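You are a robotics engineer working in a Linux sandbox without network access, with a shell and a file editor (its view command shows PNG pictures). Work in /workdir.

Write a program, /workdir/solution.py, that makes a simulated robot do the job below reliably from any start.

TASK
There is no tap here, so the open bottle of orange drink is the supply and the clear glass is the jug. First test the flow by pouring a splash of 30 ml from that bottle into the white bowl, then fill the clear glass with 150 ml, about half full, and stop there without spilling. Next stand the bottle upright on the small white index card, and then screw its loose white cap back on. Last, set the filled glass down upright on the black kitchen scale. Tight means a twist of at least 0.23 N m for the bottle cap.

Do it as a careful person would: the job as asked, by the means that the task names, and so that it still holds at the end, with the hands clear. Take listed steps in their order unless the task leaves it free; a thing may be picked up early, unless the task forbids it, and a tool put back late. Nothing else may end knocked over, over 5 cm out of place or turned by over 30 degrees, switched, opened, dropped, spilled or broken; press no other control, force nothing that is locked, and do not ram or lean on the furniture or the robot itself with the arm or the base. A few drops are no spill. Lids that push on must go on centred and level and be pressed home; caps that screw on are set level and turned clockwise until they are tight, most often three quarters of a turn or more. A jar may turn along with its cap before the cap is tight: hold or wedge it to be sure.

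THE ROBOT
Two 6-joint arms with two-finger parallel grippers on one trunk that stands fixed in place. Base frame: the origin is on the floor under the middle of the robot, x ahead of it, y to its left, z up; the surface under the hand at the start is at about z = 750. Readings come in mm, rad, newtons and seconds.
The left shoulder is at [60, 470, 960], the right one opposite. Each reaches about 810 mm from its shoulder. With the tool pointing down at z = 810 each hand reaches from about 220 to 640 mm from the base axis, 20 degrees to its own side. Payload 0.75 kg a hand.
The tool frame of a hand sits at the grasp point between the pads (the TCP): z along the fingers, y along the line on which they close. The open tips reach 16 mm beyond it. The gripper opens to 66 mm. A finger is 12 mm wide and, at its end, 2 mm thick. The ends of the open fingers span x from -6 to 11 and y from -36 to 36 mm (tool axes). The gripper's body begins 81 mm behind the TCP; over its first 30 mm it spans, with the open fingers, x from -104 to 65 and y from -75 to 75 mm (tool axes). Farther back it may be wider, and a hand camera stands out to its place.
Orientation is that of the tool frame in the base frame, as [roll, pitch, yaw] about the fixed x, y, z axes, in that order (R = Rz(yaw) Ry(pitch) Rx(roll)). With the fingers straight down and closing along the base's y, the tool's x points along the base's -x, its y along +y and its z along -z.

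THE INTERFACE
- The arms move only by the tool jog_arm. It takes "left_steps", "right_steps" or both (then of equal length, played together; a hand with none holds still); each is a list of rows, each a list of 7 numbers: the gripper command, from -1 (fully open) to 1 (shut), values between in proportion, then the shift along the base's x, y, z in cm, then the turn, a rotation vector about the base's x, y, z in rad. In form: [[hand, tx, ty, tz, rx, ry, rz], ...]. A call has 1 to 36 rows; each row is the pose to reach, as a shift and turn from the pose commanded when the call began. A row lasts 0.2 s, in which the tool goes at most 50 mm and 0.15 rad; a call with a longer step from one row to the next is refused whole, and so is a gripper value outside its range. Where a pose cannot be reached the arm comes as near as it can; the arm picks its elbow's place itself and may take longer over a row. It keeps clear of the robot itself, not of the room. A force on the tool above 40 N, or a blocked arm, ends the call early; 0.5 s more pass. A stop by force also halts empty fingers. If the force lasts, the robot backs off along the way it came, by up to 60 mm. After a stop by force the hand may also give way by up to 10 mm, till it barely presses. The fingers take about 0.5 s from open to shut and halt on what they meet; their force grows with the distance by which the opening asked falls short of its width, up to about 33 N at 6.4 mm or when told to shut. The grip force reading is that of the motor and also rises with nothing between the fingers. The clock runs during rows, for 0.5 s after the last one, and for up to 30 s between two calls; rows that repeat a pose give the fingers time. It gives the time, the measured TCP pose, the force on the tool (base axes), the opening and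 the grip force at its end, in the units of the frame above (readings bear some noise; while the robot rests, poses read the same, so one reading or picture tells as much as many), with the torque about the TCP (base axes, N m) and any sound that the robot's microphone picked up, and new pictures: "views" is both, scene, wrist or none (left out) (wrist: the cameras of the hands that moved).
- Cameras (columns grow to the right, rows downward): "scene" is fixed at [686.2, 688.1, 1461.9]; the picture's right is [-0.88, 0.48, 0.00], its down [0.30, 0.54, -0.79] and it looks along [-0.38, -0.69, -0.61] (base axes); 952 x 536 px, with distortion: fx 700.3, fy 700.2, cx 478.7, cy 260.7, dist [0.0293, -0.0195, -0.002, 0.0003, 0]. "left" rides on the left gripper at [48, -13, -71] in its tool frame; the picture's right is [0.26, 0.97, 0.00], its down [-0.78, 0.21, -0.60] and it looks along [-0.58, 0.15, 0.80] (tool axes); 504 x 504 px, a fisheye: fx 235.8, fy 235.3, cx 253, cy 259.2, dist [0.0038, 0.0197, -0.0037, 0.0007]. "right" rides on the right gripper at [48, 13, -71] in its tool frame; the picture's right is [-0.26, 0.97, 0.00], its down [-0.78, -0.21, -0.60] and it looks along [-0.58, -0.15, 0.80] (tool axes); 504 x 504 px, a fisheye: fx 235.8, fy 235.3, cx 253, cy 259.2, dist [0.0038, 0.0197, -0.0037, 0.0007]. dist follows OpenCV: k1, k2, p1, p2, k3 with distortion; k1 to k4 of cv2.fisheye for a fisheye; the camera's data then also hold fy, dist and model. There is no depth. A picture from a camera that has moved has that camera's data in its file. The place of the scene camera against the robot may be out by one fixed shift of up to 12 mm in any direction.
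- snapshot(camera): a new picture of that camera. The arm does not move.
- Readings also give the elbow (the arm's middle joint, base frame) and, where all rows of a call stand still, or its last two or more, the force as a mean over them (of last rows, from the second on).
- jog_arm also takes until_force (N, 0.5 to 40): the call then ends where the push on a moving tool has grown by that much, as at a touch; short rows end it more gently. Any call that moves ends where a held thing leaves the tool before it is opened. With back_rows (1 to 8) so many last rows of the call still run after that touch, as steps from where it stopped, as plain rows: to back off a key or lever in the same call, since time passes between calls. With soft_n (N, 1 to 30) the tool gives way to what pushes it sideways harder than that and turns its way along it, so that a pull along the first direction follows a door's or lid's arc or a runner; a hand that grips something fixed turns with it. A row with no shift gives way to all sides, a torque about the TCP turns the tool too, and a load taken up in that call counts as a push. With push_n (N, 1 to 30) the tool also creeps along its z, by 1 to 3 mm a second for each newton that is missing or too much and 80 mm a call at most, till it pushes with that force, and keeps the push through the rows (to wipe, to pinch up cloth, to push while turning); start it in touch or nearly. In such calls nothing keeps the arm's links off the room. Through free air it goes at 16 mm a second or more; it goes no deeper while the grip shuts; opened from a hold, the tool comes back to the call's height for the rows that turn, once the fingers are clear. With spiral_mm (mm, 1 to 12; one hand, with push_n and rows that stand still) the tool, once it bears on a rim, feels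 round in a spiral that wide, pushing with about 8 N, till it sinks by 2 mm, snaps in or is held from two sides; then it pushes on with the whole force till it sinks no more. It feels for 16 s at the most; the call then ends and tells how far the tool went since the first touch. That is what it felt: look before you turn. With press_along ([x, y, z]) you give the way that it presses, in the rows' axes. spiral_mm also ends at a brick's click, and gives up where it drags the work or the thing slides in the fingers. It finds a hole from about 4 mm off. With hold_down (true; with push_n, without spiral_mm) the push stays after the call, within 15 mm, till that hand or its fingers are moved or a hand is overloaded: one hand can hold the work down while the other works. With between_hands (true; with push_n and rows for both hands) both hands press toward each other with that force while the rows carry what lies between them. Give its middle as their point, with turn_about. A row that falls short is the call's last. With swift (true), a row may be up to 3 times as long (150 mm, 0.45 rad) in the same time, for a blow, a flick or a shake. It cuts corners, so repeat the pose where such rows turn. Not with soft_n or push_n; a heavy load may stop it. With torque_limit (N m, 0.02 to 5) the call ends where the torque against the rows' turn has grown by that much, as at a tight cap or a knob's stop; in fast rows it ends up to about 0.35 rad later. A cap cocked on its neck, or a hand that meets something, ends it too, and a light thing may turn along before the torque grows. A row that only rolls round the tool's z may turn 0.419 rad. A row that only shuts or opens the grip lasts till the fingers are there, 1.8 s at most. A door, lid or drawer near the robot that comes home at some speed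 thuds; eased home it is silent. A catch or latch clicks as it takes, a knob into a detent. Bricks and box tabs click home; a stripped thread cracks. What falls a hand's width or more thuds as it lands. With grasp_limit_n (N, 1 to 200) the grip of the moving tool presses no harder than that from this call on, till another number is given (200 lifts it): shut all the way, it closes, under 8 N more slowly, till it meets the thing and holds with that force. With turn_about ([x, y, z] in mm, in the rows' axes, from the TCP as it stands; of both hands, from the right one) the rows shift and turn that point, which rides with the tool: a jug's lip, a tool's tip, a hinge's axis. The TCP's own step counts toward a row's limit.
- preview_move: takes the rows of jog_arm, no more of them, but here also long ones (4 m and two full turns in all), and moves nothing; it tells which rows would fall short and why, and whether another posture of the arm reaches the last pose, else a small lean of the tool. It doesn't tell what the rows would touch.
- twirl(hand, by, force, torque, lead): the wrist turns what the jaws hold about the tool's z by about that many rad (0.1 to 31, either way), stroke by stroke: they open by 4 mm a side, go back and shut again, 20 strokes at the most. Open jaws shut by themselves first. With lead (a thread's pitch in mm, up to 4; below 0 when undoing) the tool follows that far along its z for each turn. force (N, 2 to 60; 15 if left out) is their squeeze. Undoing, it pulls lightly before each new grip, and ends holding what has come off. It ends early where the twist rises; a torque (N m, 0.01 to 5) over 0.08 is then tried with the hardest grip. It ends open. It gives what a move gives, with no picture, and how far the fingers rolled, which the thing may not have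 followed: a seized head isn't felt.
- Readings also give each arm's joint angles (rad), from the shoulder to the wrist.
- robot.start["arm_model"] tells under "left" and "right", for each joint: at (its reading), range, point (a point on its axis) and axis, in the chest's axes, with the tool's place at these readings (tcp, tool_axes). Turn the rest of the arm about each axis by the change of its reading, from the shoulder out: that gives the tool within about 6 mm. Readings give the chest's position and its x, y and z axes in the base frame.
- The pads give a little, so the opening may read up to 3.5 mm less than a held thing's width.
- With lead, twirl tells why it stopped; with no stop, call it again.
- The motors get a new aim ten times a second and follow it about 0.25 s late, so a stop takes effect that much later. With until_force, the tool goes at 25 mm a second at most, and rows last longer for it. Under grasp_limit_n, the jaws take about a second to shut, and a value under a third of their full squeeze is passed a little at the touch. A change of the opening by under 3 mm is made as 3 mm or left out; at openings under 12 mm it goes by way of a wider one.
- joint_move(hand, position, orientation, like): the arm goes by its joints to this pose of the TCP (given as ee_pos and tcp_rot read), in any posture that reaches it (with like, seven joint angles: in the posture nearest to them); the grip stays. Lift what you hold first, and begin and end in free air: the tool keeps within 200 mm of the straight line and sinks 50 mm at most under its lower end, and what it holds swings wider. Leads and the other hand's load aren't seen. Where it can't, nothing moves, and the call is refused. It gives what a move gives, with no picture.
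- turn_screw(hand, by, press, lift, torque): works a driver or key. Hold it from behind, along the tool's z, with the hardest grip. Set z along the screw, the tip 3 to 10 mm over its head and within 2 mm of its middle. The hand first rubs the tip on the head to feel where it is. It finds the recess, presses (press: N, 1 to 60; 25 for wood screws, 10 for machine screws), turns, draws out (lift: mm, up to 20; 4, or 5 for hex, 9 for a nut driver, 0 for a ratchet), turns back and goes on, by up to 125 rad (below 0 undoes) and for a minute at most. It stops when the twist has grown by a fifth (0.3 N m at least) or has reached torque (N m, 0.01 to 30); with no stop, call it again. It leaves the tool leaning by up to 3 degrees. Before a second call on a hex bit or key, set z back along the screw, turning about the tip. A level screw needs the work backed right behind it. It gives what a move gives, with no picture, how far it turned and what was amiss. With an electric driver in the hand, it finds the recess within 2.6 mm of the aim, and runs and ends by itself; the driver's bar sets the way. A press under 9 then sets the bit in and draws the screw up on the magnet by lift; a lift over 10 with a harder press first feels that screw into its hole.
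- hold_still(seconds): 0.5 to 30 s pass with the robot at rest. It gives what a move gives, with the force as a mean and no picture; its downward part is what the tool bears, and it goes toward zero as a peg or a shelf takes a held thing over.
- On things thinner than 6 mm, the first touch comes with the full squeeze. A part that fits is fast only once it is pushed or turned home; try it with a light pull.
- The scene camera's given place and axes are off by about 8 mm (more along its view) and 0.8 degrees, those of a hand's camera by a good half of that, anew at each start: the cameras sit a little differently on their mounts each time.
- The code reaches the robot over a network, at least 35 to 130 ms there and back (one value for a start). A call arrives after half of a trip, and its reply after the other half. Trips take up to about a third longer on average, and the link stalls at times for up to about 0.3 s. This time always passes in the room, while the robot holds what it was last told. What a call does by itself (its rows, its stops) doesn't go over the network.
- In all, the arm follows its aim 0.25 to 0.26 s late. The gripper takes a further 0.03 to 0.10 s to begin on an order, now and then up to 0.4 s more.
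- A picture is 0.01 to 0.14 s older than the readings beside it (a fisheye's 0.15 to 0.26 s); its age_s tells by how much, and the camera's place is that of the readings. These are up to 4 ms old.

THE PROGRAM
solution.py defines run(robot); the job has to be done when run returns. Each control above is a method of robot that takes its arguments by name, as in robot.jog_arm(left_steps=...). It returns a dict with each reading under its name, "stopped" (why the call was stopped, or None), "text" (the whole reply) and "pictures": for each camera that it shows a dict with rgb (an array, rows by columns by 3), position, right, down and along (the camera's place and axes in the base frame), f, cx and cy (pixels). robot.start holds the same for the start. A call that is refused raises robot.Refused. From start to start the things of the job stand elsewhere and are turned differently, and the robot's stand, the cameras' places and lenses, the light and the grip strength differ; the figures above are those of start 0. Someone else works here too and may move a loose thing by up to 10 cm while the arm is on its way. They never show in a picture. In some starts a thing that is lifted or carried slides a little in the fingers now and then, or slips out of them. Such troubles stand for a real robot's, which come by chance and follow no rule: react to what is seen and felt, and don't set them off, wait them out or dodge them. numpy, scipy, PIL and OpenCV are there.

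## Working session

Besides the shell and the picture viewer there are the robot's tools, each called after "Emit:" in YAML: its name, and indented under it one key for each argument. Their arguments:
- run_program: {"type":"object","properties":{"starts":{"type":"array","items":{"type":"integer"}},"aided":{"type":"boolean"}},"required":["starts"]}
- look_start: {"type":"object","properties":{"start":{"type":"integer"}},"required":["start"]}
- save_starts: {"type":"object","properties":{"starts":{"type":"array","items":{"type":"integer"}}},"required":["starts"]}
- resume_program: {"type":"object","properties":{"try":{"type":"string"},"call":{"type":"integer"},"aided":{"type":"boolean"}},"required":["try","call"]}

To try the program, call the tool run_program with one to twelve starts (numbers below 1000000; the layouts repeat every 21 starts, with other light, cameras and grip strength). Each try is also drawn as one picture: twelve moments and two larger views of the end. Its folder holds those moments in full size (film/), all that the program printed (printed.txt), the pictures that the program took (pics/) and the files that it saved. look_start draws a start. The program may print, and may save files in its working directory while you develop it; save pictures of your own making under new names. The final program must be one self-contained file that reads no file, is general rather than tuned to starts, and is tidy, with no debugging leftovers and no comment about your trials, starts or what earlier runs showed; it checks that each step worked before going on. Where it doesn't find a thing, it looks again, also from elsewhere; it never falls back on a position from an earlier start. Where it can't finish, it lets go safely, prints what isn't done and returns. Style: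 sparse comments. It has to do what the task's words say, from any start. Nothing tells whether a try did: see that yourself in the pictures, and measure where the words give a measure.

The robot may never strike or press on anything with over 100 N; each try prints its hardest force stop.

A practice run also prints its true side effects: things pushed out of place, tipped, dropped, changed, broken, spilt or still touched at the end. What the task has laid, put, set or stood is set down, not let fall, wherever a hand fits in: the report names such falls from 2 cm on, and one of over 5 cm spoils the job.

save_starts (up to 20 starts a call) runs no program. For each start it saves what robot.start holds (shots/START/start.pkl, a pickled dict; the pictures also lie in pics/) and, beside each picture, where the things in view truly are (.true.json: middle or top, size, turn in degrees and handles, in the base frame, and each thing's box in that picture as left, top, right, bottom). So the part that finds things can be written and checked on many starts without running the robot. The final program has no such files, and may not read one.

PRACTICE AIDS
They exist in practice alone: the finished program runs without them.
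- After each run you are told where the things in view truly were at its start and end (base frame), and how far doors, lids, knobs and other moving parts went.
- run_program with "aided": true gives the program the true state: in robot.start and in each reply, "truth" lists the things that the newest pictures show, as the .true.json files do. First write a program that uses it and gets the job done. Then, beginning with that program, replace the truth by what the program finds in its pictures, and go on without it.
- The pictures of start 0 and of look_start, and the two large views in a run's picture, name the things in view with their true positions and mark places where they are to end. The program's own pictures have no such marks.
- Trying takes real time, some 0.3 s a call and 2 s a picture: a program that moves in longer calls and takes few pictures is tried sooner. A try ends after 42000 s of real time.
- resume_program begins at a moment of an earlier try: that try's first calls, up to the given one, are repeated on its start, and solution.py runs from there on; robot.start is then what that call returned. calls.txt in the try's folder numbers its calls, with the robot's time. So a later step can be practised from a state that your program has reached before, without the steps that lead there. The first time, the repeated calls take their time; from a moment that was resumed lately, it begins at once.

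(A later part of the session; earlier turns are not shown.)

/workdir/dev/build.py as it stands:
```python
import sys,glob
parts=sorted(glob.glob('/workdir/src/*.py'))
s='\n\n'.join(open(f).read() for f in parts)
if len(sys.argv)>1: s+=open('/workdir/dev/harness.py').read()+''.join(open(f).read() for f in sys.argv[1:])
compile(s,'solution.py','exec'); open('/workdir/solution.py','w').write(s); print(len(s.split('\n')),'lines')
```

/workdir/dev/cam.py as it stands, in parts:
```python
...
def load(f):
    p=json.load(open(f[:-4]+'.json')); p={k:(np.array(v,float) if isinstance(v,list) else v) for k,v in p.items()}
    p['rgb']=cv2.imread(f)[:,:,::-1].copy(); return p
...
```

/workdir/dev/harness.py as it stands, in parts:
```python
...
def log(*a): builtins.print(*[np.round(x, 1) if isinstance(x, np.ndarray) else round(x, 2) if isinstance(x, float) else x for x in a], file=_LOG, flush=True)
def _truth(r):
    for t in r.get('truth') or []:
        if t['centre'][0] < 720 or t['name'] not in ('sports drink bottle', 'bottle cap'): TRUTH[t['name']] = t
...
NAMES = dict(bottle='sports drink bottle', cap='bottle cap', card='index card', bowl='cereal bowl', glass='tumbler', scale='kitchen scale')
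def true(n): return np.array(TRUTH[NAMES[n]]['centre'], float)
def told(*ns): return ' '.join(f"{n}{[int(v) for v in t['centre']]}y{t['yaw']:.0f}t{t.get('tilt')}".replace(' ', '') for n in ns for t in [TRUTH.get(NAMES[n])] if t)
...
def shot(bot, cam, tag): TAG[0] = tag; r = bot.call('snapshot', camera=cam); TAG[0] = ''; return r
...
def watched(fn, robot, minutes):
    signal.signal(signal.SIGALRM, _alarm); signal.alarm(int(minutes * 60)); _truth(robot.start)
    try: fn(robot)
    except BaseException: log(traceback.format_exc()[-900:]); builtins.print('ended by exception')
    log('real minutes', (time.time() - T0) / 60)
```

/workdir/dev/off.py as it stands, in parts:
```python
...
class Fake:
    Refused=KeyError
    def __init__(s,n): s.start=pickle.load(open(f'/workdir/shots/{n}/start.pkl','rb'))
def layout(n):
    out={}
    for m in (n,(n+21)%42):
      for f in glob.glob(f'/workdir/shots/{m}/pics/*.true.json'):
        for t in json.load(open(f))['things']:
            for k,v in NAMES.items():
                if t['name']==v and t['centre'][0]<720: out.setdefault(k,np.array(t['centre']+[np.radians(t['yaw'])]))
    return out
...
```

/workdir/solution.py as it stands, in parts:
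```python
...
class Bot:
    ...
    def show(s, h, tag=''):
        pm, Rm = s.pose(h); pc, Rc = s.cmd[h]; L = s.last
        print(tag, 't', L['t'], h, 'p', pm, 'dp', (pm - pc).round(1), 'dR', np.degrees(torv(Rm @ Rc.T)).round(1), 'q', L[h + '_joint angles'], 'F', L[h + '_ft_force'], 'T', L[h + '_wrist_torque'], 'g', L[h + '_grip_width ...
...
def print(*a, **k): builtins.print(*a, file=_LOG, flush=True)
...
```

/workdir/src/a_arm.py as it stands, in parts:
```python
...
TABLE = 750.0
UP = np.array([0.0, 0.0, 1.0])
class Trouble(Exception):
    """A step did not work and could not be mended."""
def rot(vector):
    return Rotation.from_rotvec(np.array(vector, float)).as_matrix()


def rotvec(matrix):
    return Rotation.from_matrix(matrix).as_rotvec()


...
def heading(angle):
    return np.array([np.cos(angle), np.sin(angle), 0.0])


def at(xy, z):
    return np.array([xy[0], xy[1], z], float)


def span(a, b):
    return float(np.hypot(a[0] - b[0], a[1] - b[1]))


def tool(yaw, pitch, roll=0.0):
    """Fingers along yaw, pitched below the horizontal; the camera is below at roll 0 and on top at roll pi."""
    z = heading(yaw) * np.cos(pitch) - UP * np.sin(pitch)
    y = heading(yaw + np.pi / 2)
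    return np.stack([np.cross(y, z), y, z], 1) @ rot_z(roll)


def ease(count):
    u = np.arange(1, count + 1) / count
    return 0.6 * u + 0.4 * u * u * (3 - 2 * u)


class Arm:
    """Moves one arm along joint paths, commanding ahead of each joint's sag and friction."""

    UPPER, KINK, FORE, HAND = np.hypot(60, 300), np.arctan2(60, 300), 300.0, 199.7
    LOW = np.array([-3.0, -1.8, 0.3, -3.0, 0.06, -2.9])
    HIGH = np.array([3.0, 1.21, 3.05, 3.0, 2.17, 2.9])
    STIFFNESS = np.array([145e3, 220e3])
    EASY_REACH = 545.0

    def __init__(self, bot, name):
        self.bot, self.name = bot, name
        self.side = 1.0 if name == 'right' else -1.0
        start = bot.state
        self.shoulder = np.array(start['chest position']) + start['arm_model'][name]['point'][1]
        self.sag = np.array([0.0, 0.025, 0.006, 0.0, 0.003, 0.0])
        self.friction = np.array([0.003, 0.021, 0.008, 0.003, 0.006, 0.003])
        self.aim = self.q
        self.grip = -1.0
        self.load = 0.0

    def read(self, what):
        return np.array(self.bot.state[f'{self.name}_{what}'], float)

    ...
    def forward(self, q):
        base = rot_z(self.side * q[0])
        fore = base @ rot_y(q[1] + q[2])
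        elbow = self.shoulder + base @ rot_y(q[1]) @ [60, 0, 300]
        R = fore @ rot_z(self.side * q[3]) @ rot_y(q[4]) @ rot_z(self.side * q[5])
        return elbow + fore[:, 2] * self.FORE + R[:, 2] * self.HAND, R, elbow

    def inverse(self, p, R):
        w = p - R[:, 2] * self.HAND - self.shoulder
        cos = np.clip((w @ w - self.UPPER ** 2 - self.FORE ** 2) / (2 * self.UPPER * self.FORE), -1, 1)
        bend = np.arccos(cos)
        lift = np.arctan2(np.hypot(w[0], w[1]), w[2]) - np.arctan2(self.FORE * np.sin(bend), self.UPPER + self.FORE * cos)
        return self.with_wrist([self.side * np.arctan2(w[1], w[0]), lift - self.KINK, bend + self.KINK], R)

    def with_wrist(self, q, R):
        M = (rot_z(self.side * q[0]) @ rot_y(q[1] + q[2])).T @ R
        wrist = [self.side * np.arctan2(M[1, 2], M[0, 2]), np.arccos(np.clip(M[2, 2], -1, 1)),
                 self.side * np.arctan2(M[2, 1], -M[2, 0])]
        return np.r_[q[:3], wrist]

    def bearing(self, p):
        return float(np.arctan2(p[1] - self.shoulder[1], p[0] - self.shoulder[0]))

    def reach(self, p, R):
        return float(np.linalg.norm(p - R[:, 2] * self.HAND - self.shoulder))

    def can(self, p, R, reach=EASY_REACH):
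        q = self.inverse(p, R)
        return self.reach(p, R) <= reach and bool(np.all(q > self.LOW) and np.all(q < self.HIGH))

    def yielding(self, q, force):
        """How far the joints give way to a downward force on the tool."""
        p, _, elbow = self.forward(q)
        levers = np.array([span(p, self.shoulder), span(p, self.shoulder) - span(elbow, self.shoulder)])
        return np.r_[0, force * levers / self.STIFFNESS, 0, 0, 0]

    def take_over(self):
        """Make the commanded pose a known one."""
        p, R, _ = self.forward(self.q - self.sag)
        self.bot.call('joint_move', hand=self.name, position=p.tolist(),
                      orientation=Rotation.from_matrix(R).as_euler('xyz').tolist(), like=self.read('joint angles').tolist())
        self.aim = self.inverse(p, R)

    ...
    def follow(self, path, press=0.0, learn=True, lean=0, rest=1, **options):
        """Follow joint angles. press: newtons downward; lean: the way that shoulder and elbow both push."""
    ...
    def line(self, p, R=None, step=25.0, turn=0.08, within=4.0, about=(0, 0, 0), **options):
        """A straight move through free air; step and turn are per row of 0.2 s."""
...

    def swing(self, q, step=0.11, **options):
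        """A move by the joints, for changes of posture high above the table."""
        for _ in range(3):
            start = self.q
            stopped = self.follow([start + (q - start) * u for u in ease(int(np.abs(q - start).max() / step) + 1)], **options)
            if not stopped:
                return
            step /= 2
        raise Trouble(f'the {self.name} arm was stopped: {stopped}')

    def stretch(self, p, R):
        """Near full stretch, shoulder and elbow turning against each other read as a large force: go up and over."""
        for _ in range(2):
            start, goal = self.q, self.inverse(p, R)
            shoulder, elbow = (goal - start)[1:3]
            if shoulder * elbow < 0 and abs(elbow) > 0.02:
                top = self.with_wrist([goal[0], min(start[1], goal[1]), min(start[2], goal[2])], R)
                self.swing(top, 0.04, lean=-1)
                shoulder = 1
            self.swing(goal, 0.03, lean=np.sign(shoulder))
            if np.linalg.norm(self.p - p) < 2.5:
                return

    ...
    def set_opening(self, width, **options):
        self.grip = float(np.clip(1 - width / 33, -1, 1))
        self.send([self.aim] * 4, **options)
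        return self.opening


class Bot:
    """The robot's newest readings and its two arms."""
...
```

```bash
cd /workdir; python3 - <<'E'
s=open('src/a_arm.py').read()
old=s[s.index("    def swing(self"):s.index("    def stretch(self")]
new='''    def raised(self, q):
        """These joint angles, with the shoulder turned up until the hand is above everything on the table."""
        q, R = np.array(q, float), self.forward(q)[1]
        for _ in range(4):
            p = self.forward(q)[0]
            missing = self.CLEAR - (p + self.CORNERS @ R.T)[:, 2].min()
            if missing > 0.5:
                q = self.with_wrist(q - [0, missing / span(p - R[:, 2] * self.HAND, self.shoulder), 0, 0, 0, 0], R)
        return q

    def swing(self, q, step=0.11, high=False, **options):
        """A move by the joints."""
        for _ in range(3):
            start = self.q
            path = [start + (q - start) * u for u in ease(int(np.abs(q - start).max() / step) + 1)]
            stopped = self.follow([self.lifted(q) for q in path] if high else path, **options)
            if not stopped:
                return
            step /= 2
        raise Trouble(f'the {self.name} arm was stopped: {stopped}')

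    def lifted(self, q):
        """Like raised, but the wrist keeps its angles."""
        p, R, _ = self.forward(q)
        missing = max(self.CLEAR - (p + self.CORNERS @ R.T)[:, 2].min(), 0)
        return q - [0, missing / max(span(p, self.shoulder), 150), 0, 0, 0, 0]

    def travel(self, q):
        """Up, over everything and down to these joint angles, with nothing in the hand that could spill."""
        up, over = self.raised(self.q), self.raised(q)
        if np.abs(up - self.q).max() > 0.005:
            self.swing(up, 0.06)
        self.swing(over, high=True)
        if np.abs(over - q).max() > 0.005:
            self.swing(q, 0.05)

    def park(self):
        self.travel(self.PARKED)

'''
s=s.replace(old,new)
s=s.replace("    EASY_REACH = 545.0\n","""    EASY_REACH = 545.0
    CLEAR = TABLE + 235
    PARKED = np.array([0.1, 0.1, 1.3, 0.0, 1.7, 0.0])
    CORNERS = np.array([[0, 36, 16], [0, -36, 16], [-104, 0, -81], [-104, 0, -111], [65, 0, -71], [0, 75, -81], [0, -75, -81]])
""")
open('src/a_arm.py','w').write(s)
E
cat > dev/f1.py <<'E'

def tpose(arm, xy, z, pitch=0.06):
    for off in np.arange(0.6, 0.15, -0.05):
        R = tool(arm.bearing(xy) - arm.side * off, pitch, np.pi); p = at(xy, z) - 8 * R[:, 2]
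        if arm.can(p, R): return p, R
    raise Trouble('no T pose')
def down(arm, p, back=0):
    for pit in np.arange(np.pi / 2, .5, -.05):
        R = tool(arm.bearing(p), pit)
        if arm.can(p - R[:, 2] * back, R, 535): return p - R[:, 2] * back, R
def pourpose(arm, xy, th):
    for off in np.arange(.5, 1.3, .1):
        yaw = arm.bearing(xy) + off; d = heading(yaw + .17); R = rot(d * th) @ tool(yaw, .06, np.pi)
        M = at(xy, max(845 + 204 * np.cos(th) + 35.5 * np.sin(th), 900)) + 6 * np.cross(UP, d); p = M - R @ [10, 0, 8]
        if arm.reach(p, R) > 250: return p, R
def go(robot):
    b = Bot(robot); L, Rr = b.left, b.right; rng = np.random.default_rng(int(L.p[0] * 100)); nz = lambda s: np.r_[rng.normal(0, s, 2), 0]
    L.take_over(); Rr.take_over(); show(L, 'over'); show(Rr, 'over')
    def visit(arm, p, R, tag, how='travel'):
        TAG[0] = tag
        arm.travel(arm.inverse(np.array(p, float), R)) if how == 'travel' else arm.line(p, R)
        log(tag, b.state['t'], 'err', arm.p - p, np.degrees(rotvec(arm.R @ R.T)), 'reach', arm.reach(np.array(p), R), 'F', arm.read('ft_force')); shot(b, arm.name, tag)
    visit(L, (400, 280, 1090), tool(-1.2, 1.5), 'L1')
    visit(Rr, (360, -160, 1090), tool(.8, 1.2), 'R1')
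    visit(Rr, (420, -240, 1090), tool(1.2, 1.3), 'R2')
    K, B, C, G, W, S = (true(n) for n in ('cap', 'bottle', 'card', 'glass', 'bowl', 'scale')); log(told(*NAMES))
    visit(Rr, *down(Rr, at(K + nz(10), 775), 110), 'cap1')
    K = true('cap'); visit(Rr, *down(Rr, at(K + nz(3), 775), 30), 'cap2', 'line')
    Rr.line(Rr.p - Rr.R[:, 2] * 80)
    visit(Rr, *down(Rr, at(C + nz(10), 800), 130), 'card1')
    B = true('bottle'); p, R = tpose(Rr, B + nz(8), 943.5); visit(Rr, p - R[:, 2] * 100 + UP * 50, R, 'RT1')
    B = true('bottle'); p, R = tpose(Rr, B + nz(2), 943.5); visit(Rr, p - R[:, 2] * 45, R, 'RT2', 'line')
    Rr.line(p - R[:, 2] * 100 + UP * 50); Rr.park()
    visit(L, (420, 170, 1090), tool(-1.2, 1.2), 'L2')
    visit(L, (310, 200, 1070), tool(-1.2, 1.35), 'L3')
    B = true('bottle'); p, R = tpose(L, B + nz(8), 943.5); visit(L, p - R[:, 2] * 100 + UP * 50, R, 'LT1')
    B = true('bottle'); p, R = tpose(L, B + nz(2), 943.5); visit(L, p - R[:, 2] * 45, R, 'LT2', 'line')
    visit(L, p, R, 'LT3', 'line'); L.line(p + UP * 130); L.set_opening(35)
    W = true('bowl'); p, R = pourpose(L, W + nz(10), 0); L.line(p, R)
    visit(L, *pourpose(L, W + nz(10), .95), 'bowl1', 'line'); visit(L, *pourpose(L, W + nz(3), 1.4), 'bowl2', 'line')
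    L.line(*pourpose(L, W, .8)); G = true('glass')
    visit(L, *pourpose(L, G + nz(10), .95), 'glass1', 'line'); visit(L, *pourpose(L, G + nz(2), 1.3), 'glass2', 'line')
    L.line(*pourpose(L, G, .8)); L.set_opening(66)
    G = true('glass'); side = heading(L.bearing(G) + np.pi / 2) * 39
    visit(L, *down(L, at(G + side + nz(8), 850), 100), 'pinch1')
    visit(L, *down(L, at(S + nz(10), 860), 130), 'scale1')
    L.park(); log(told(*NAMES))
def run(robot): watched(go, robot, 20)
E
python3 dev/build.py dev/f1.py
cat > dev/fake.py <<'E'
# perfect kinematic stand-in for offline checks
exec(open('/workdir/solution.py').read())
import json,glob,sys
def things(n):
    out={}
    for m in (n,(n+21)%42):
      for f in glob.glob(f'/workdir/shots/{m}/pics/*.true.json'):
        for t in json.load(open(f))['things']:
            if t['centre'][0]<720: out.setdefault(t['name'],t)
    return list(out.values())
class Fake:
    Refused=KeyError
    def __init__(s,n):
        s.start=pickle.load(open(f'/workdir/shots/{n}/start.pkl','rb')); s.start['truth']=things(n); b=Bot(s); s.arms=dict(left=b.left,right=b.right); s.q={h:a.q for h,a in s.arms.items()}; s.cmd={h:a.forward(a.q)[:2] for h,a in s.arms.items()}; s.t=0; s.trace=[]
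    def rep(s): return {**{f'{h}_joint angles':np.insert(q,2,0) for h,q in s.q.items()},'t':s.t,'stopped':None,'truth':s.start['truth']}
    def to(s,h,p,R):
        a=s.arms[h]; q=a.inverse(p,R)+[0,.025,.006,0,.003,0]
        if np.abs(q-s.q[h]).max()>.6 or np.any(q<a.LOW-.05) or np.any(q>a.HIGH+.05) or a.reach(p,R)>560: print('  !!',TAG[0],h,q.round(2),np.abs(q-s.q[h]).max().round(2),round(a.reach(p,R)))
        s.q[h]=q; s.trace.append((TAG[0],h,q))
    def joint_move(s,hand,position,orientation,like): s.cmd[hand]=np.array(position),Rotation.from_euler('xyz',orientation).as_matrix(); s.to(hand,*s.cmd[hand]); return s.rep()
    def jog_arm(s,**a):
        for h in s.q:
            p0,R0=s.cmd[h]
            for r in a.get(h+'_steps',[]): s.cmd[h]=p0+10*np.array(r[1:4]),rot(r[4:])@R0; s.to(h,*s.cmd[h]); s.t+=.2
        s.t+=.5; return s.rep()
    def snapshot(s,camera): return s.rep()
for n in map(int,sys.argv[1:]):
    f=Fake(n); TRUTH.clear(); _truth(f.start); go(f); B,G=true('bottle'),true('glass'); worst={}
    for tag,h,q in f.trace:
        p,R,_=f.arms[h].forward(q); P=p+Arm.CORNERS@R.T
        d=np.maximum(np.hypot(*(P-B).T[:2])-np.interp(P[:,2],[893,937],[36,18]),P[:,2]-954).min(); g=np.maximum(np.hypot(*(P-G).T[:2])-40,P[:,2]-842).min()
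        worst[tag]=min(worst.get(tag,999),d,g)
    print(n,round(f.t),{k:round(v) for k,v in worst.items() if v<28})
E
mkdir -p tmp; cd tmp; python3 ../dev/fake.py $(seq 0 20) 2>&1 | cut -c1-200 | awk '!/!!/ || c++<25'
```

```text
376 lines
0 96 {'': 15, 'cap2': 17, 'LT3': 16}
1 98 {'': 18, 'cap2': 23, 'LT3': 18}
2 96 {'': 18, 'cap2': 12, 'LT3': 18}
3 97 {'': 18, 'cap2': 27, 'LT3': 18}
4 97 {'': 17, 'cap2': 17, 'LT3': 17}
5 95 {'': 18, 'cap1': 22, 'cap2': 20, 'LT3': 17}
6 96 {'': 15, 'cap2': 7, 'LT3': 17}
7 98 {'': 19, 'LT3': 19}
8 99 {'': 18, 'cap2': 20, 'LT3': 18}
9 98 {'': 16, 'cap2': 24, 'LT3': 16}
10 98 {'': 19, 'cap2': 11, 'LT3': 18}
11 96 {'': 15, 'cap2': 18, 'LT3': 15}
12 96 {'': 15, 'cap2': 8, 'LT3': 19}
13 96 {'': 17, 'cap2': 10, 'LT3': 18}
14 95 {'': 18, 'cap2': 16, 'LT3': 18}
15 95 {'': 16, 'LT3': 16}
16 99 {'': 17, 'LT3': 17}
17 96 {'': 18, 'cap2': 21, 'LT3': 18}
18 97 {'': 19, 'LT3': 18}
  !!  right [ 1.08  0.49  0.76 -0.    1.91  1.07] 0.0 583
  !! R1 right [ 1.05  0.43  0.82 -0.    1.86  0.99] 0.08 578
  !! R1 right [ 1.03  0.39  0.89 -0.    1.8   0.9 ] 0.1 571
  !! R1 right [ 1.    0.33  0.97 -0.    1.73  0.78] 0.11 562
19 96 {'': 16, 'cap2': 23, 'LT3': 17}
20 96 {'': 18, 'cap2': 22, 'LT3': 18}
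```

```bash
cd /workdir; python3 - <<'E'
s=open('src/a_arm.py').read()
s=s.replace("""    CORNERS = np.array([[0, 36, 16], [0, -36, 16], [-104, 0, -81], [-104, 0, -111], [65, 0, -71], [0, 75, -81], [0, -75, -81]])
""","""    BALL = 22.0
    BALLS = np.array([[x, 0, -96] for x in (-84, -50, 0, 45)] + [[48, 0, -71], [0, 0, -150], [0, 0, -200]]
                     + [[0, s * y, z] for s in (-1, 1) for y, z in ((25, -5), (42, -50), (30, -96), (56, -96))])
""")
s=s.replace("(p + self.CORNERS @ R.T)[:, 2].min()","self.lowest(p, R)")
s=s.replace("    def yielding(self",'''    def lowest(self, p, R):
        return (p + self.BALLS @ R.T)[:, 2].min() - self.BALL

    def room(self, p, R, place, radius, top):
        """The gap between the hand and an upright cylinder."""
        balls = p + self.BALLS @ R.T
        aside = np.hypot(balls[:, 0] - place[0], balls[:, 1] - place[1]) - radius
        return float(np.hypot(np.maximum(aside, 0), np.maximum(balls[:, 2] - top, 0)).min() - self.BALL)

    def yielding(self''')
open('src/a_arm.py','w').write(s)
s=open('dev/f1.py').read()
s=s.replace('''def down(arm, p, back=0):
    for pit in np.arange(np.pi / 2, .5, -.05):
        R = tool(arm.bearing(p), pit)
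        if arm.can(p - R[:, 2] * back, R, 535): return p - R[:, 2] * back, R
''','''def down(arm, p, back=0):
    opts = []
    for pit in np.arange(np.pi / 2, .5, -.1):
        for off in np.arange(-.9, .91, .15):
            R = tool(arm.bearing(p) + off, pit)
            if arm.can(p - R[:, 2] * back, R, 535): opts.append((min(min(arm.room(p - R[:, 2] * k, R, true('bottle'), 36, 940) for k in (back, back + 50)), 35) + 8 * pit - 5 * abs(off), R))
    R = max(opts, key=lambda o: o[0])[1]; return p - R[:, 2] * back, R
''')
open('dev/f1.py','w').write(s)
s=open('dev/fake.py').read()
s=s[:s.index("        p,R,_=f.arms[h].forward(q); P=")]+'''        a=f.arms[h]; p,R,_=a.forward(q); worst[tag]=min(worst.get(tag,999),a.room(p,R,B,36,905),a.room(p,R,B,18,954),a.room(p,R,G,40,842))
    print(n,round(f.t),{k:round(v) for k,v in worst.items() if v<25})
'''
open('dev/fake.py','w').write(s)
E
python3 dev/build.py dev/f1.py; cd tmp; python3 ../dev/fake.py $(seq 0 20) 2>&1 | cut -c1-200 | awk '!/!!/ || c++<25'
```

```text
390 lines
0 96 {'': -9, 'RT2': 21, 'LT2': 22, 'LT3': -14}
1 100 {'': -7, 'RT2': 25, 'LT3': -11}
2 98 {'': -8, 'RT2': 19, 'LT2': 22, 'LT3': -12}
3 98 {'': -9, 'RT2': 22, 'LT2': 20, 'LT3': -14}
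4 97 {'': -8, 'RT2': 20, 'LT2': 22, 'LT3': -13}
5 97 {'': -8, 'RT2': 19, 'LT2': 23, 'LT3': -13}
6 97 {'': -9, 'RT2': 23, 'LT2': 19, 'LT3': -15}
7 99 {'': -6, 'RT2': 19, 'LT2': 23, 'LT3': -12}
8 100 {'': -8, 'RT2': 19, 'LT2': 22, 'LT3': -13}
9 99 {'': -9, 'RT2': 24, 'LT2': 22, 'LT3': -14}
10 99 {'': -9, 'RT2': 23, 'LT2': 18, 'LT3': -14}
11 97 {'': -9, 'RT2': 25, 'LT2': 23, 'LT3': -14}
12 97 {'': -7, 'RT2': 22, 'LT2': 23, 'LT3': -12}
13 97 {'': -7, 'RT2': 23, 'LT2': 24, 'LT3': -11}
14 97 {'': -8, 'RT2': 23, 'LT2': 21, 'LT3': -13}
15 96 {'': -10, 'RT2': 23, 'LT2': 18, 'LT3': -16}
16 100 {'': -9, 'RT2': 21, 'LT2': 21, 'LT3': -14}
17 97 {'': -7, 'RT2': 22, 'LT2': 22, 'LT3': -13}
18 97 {'': -9, 'RT2': 22, 'LT2': 18, 'LT3': -14}
  !!  right [ 1.08  0.49  0.76 -0.    1.91  1.07] 0.0 583
  !! R1 right [ 1.05  0.43  0.82 -0.    1.86  0.99] 0.08 578
  !! R1 right [ 1.03  0.39  0.89 -0.    1.8   0.9 ] 0.1 571
  !! R1 right [ 1.    0.33  0.97 -0.    1.73  0.78] 0.11 562
19 97 {'': -9, 'RT2': 23, 'LT2': 22, 'LT3': -14}
20 97 {'': -9, 'RT2': 24, 'LT2': 20, 'LT3': -14}
```

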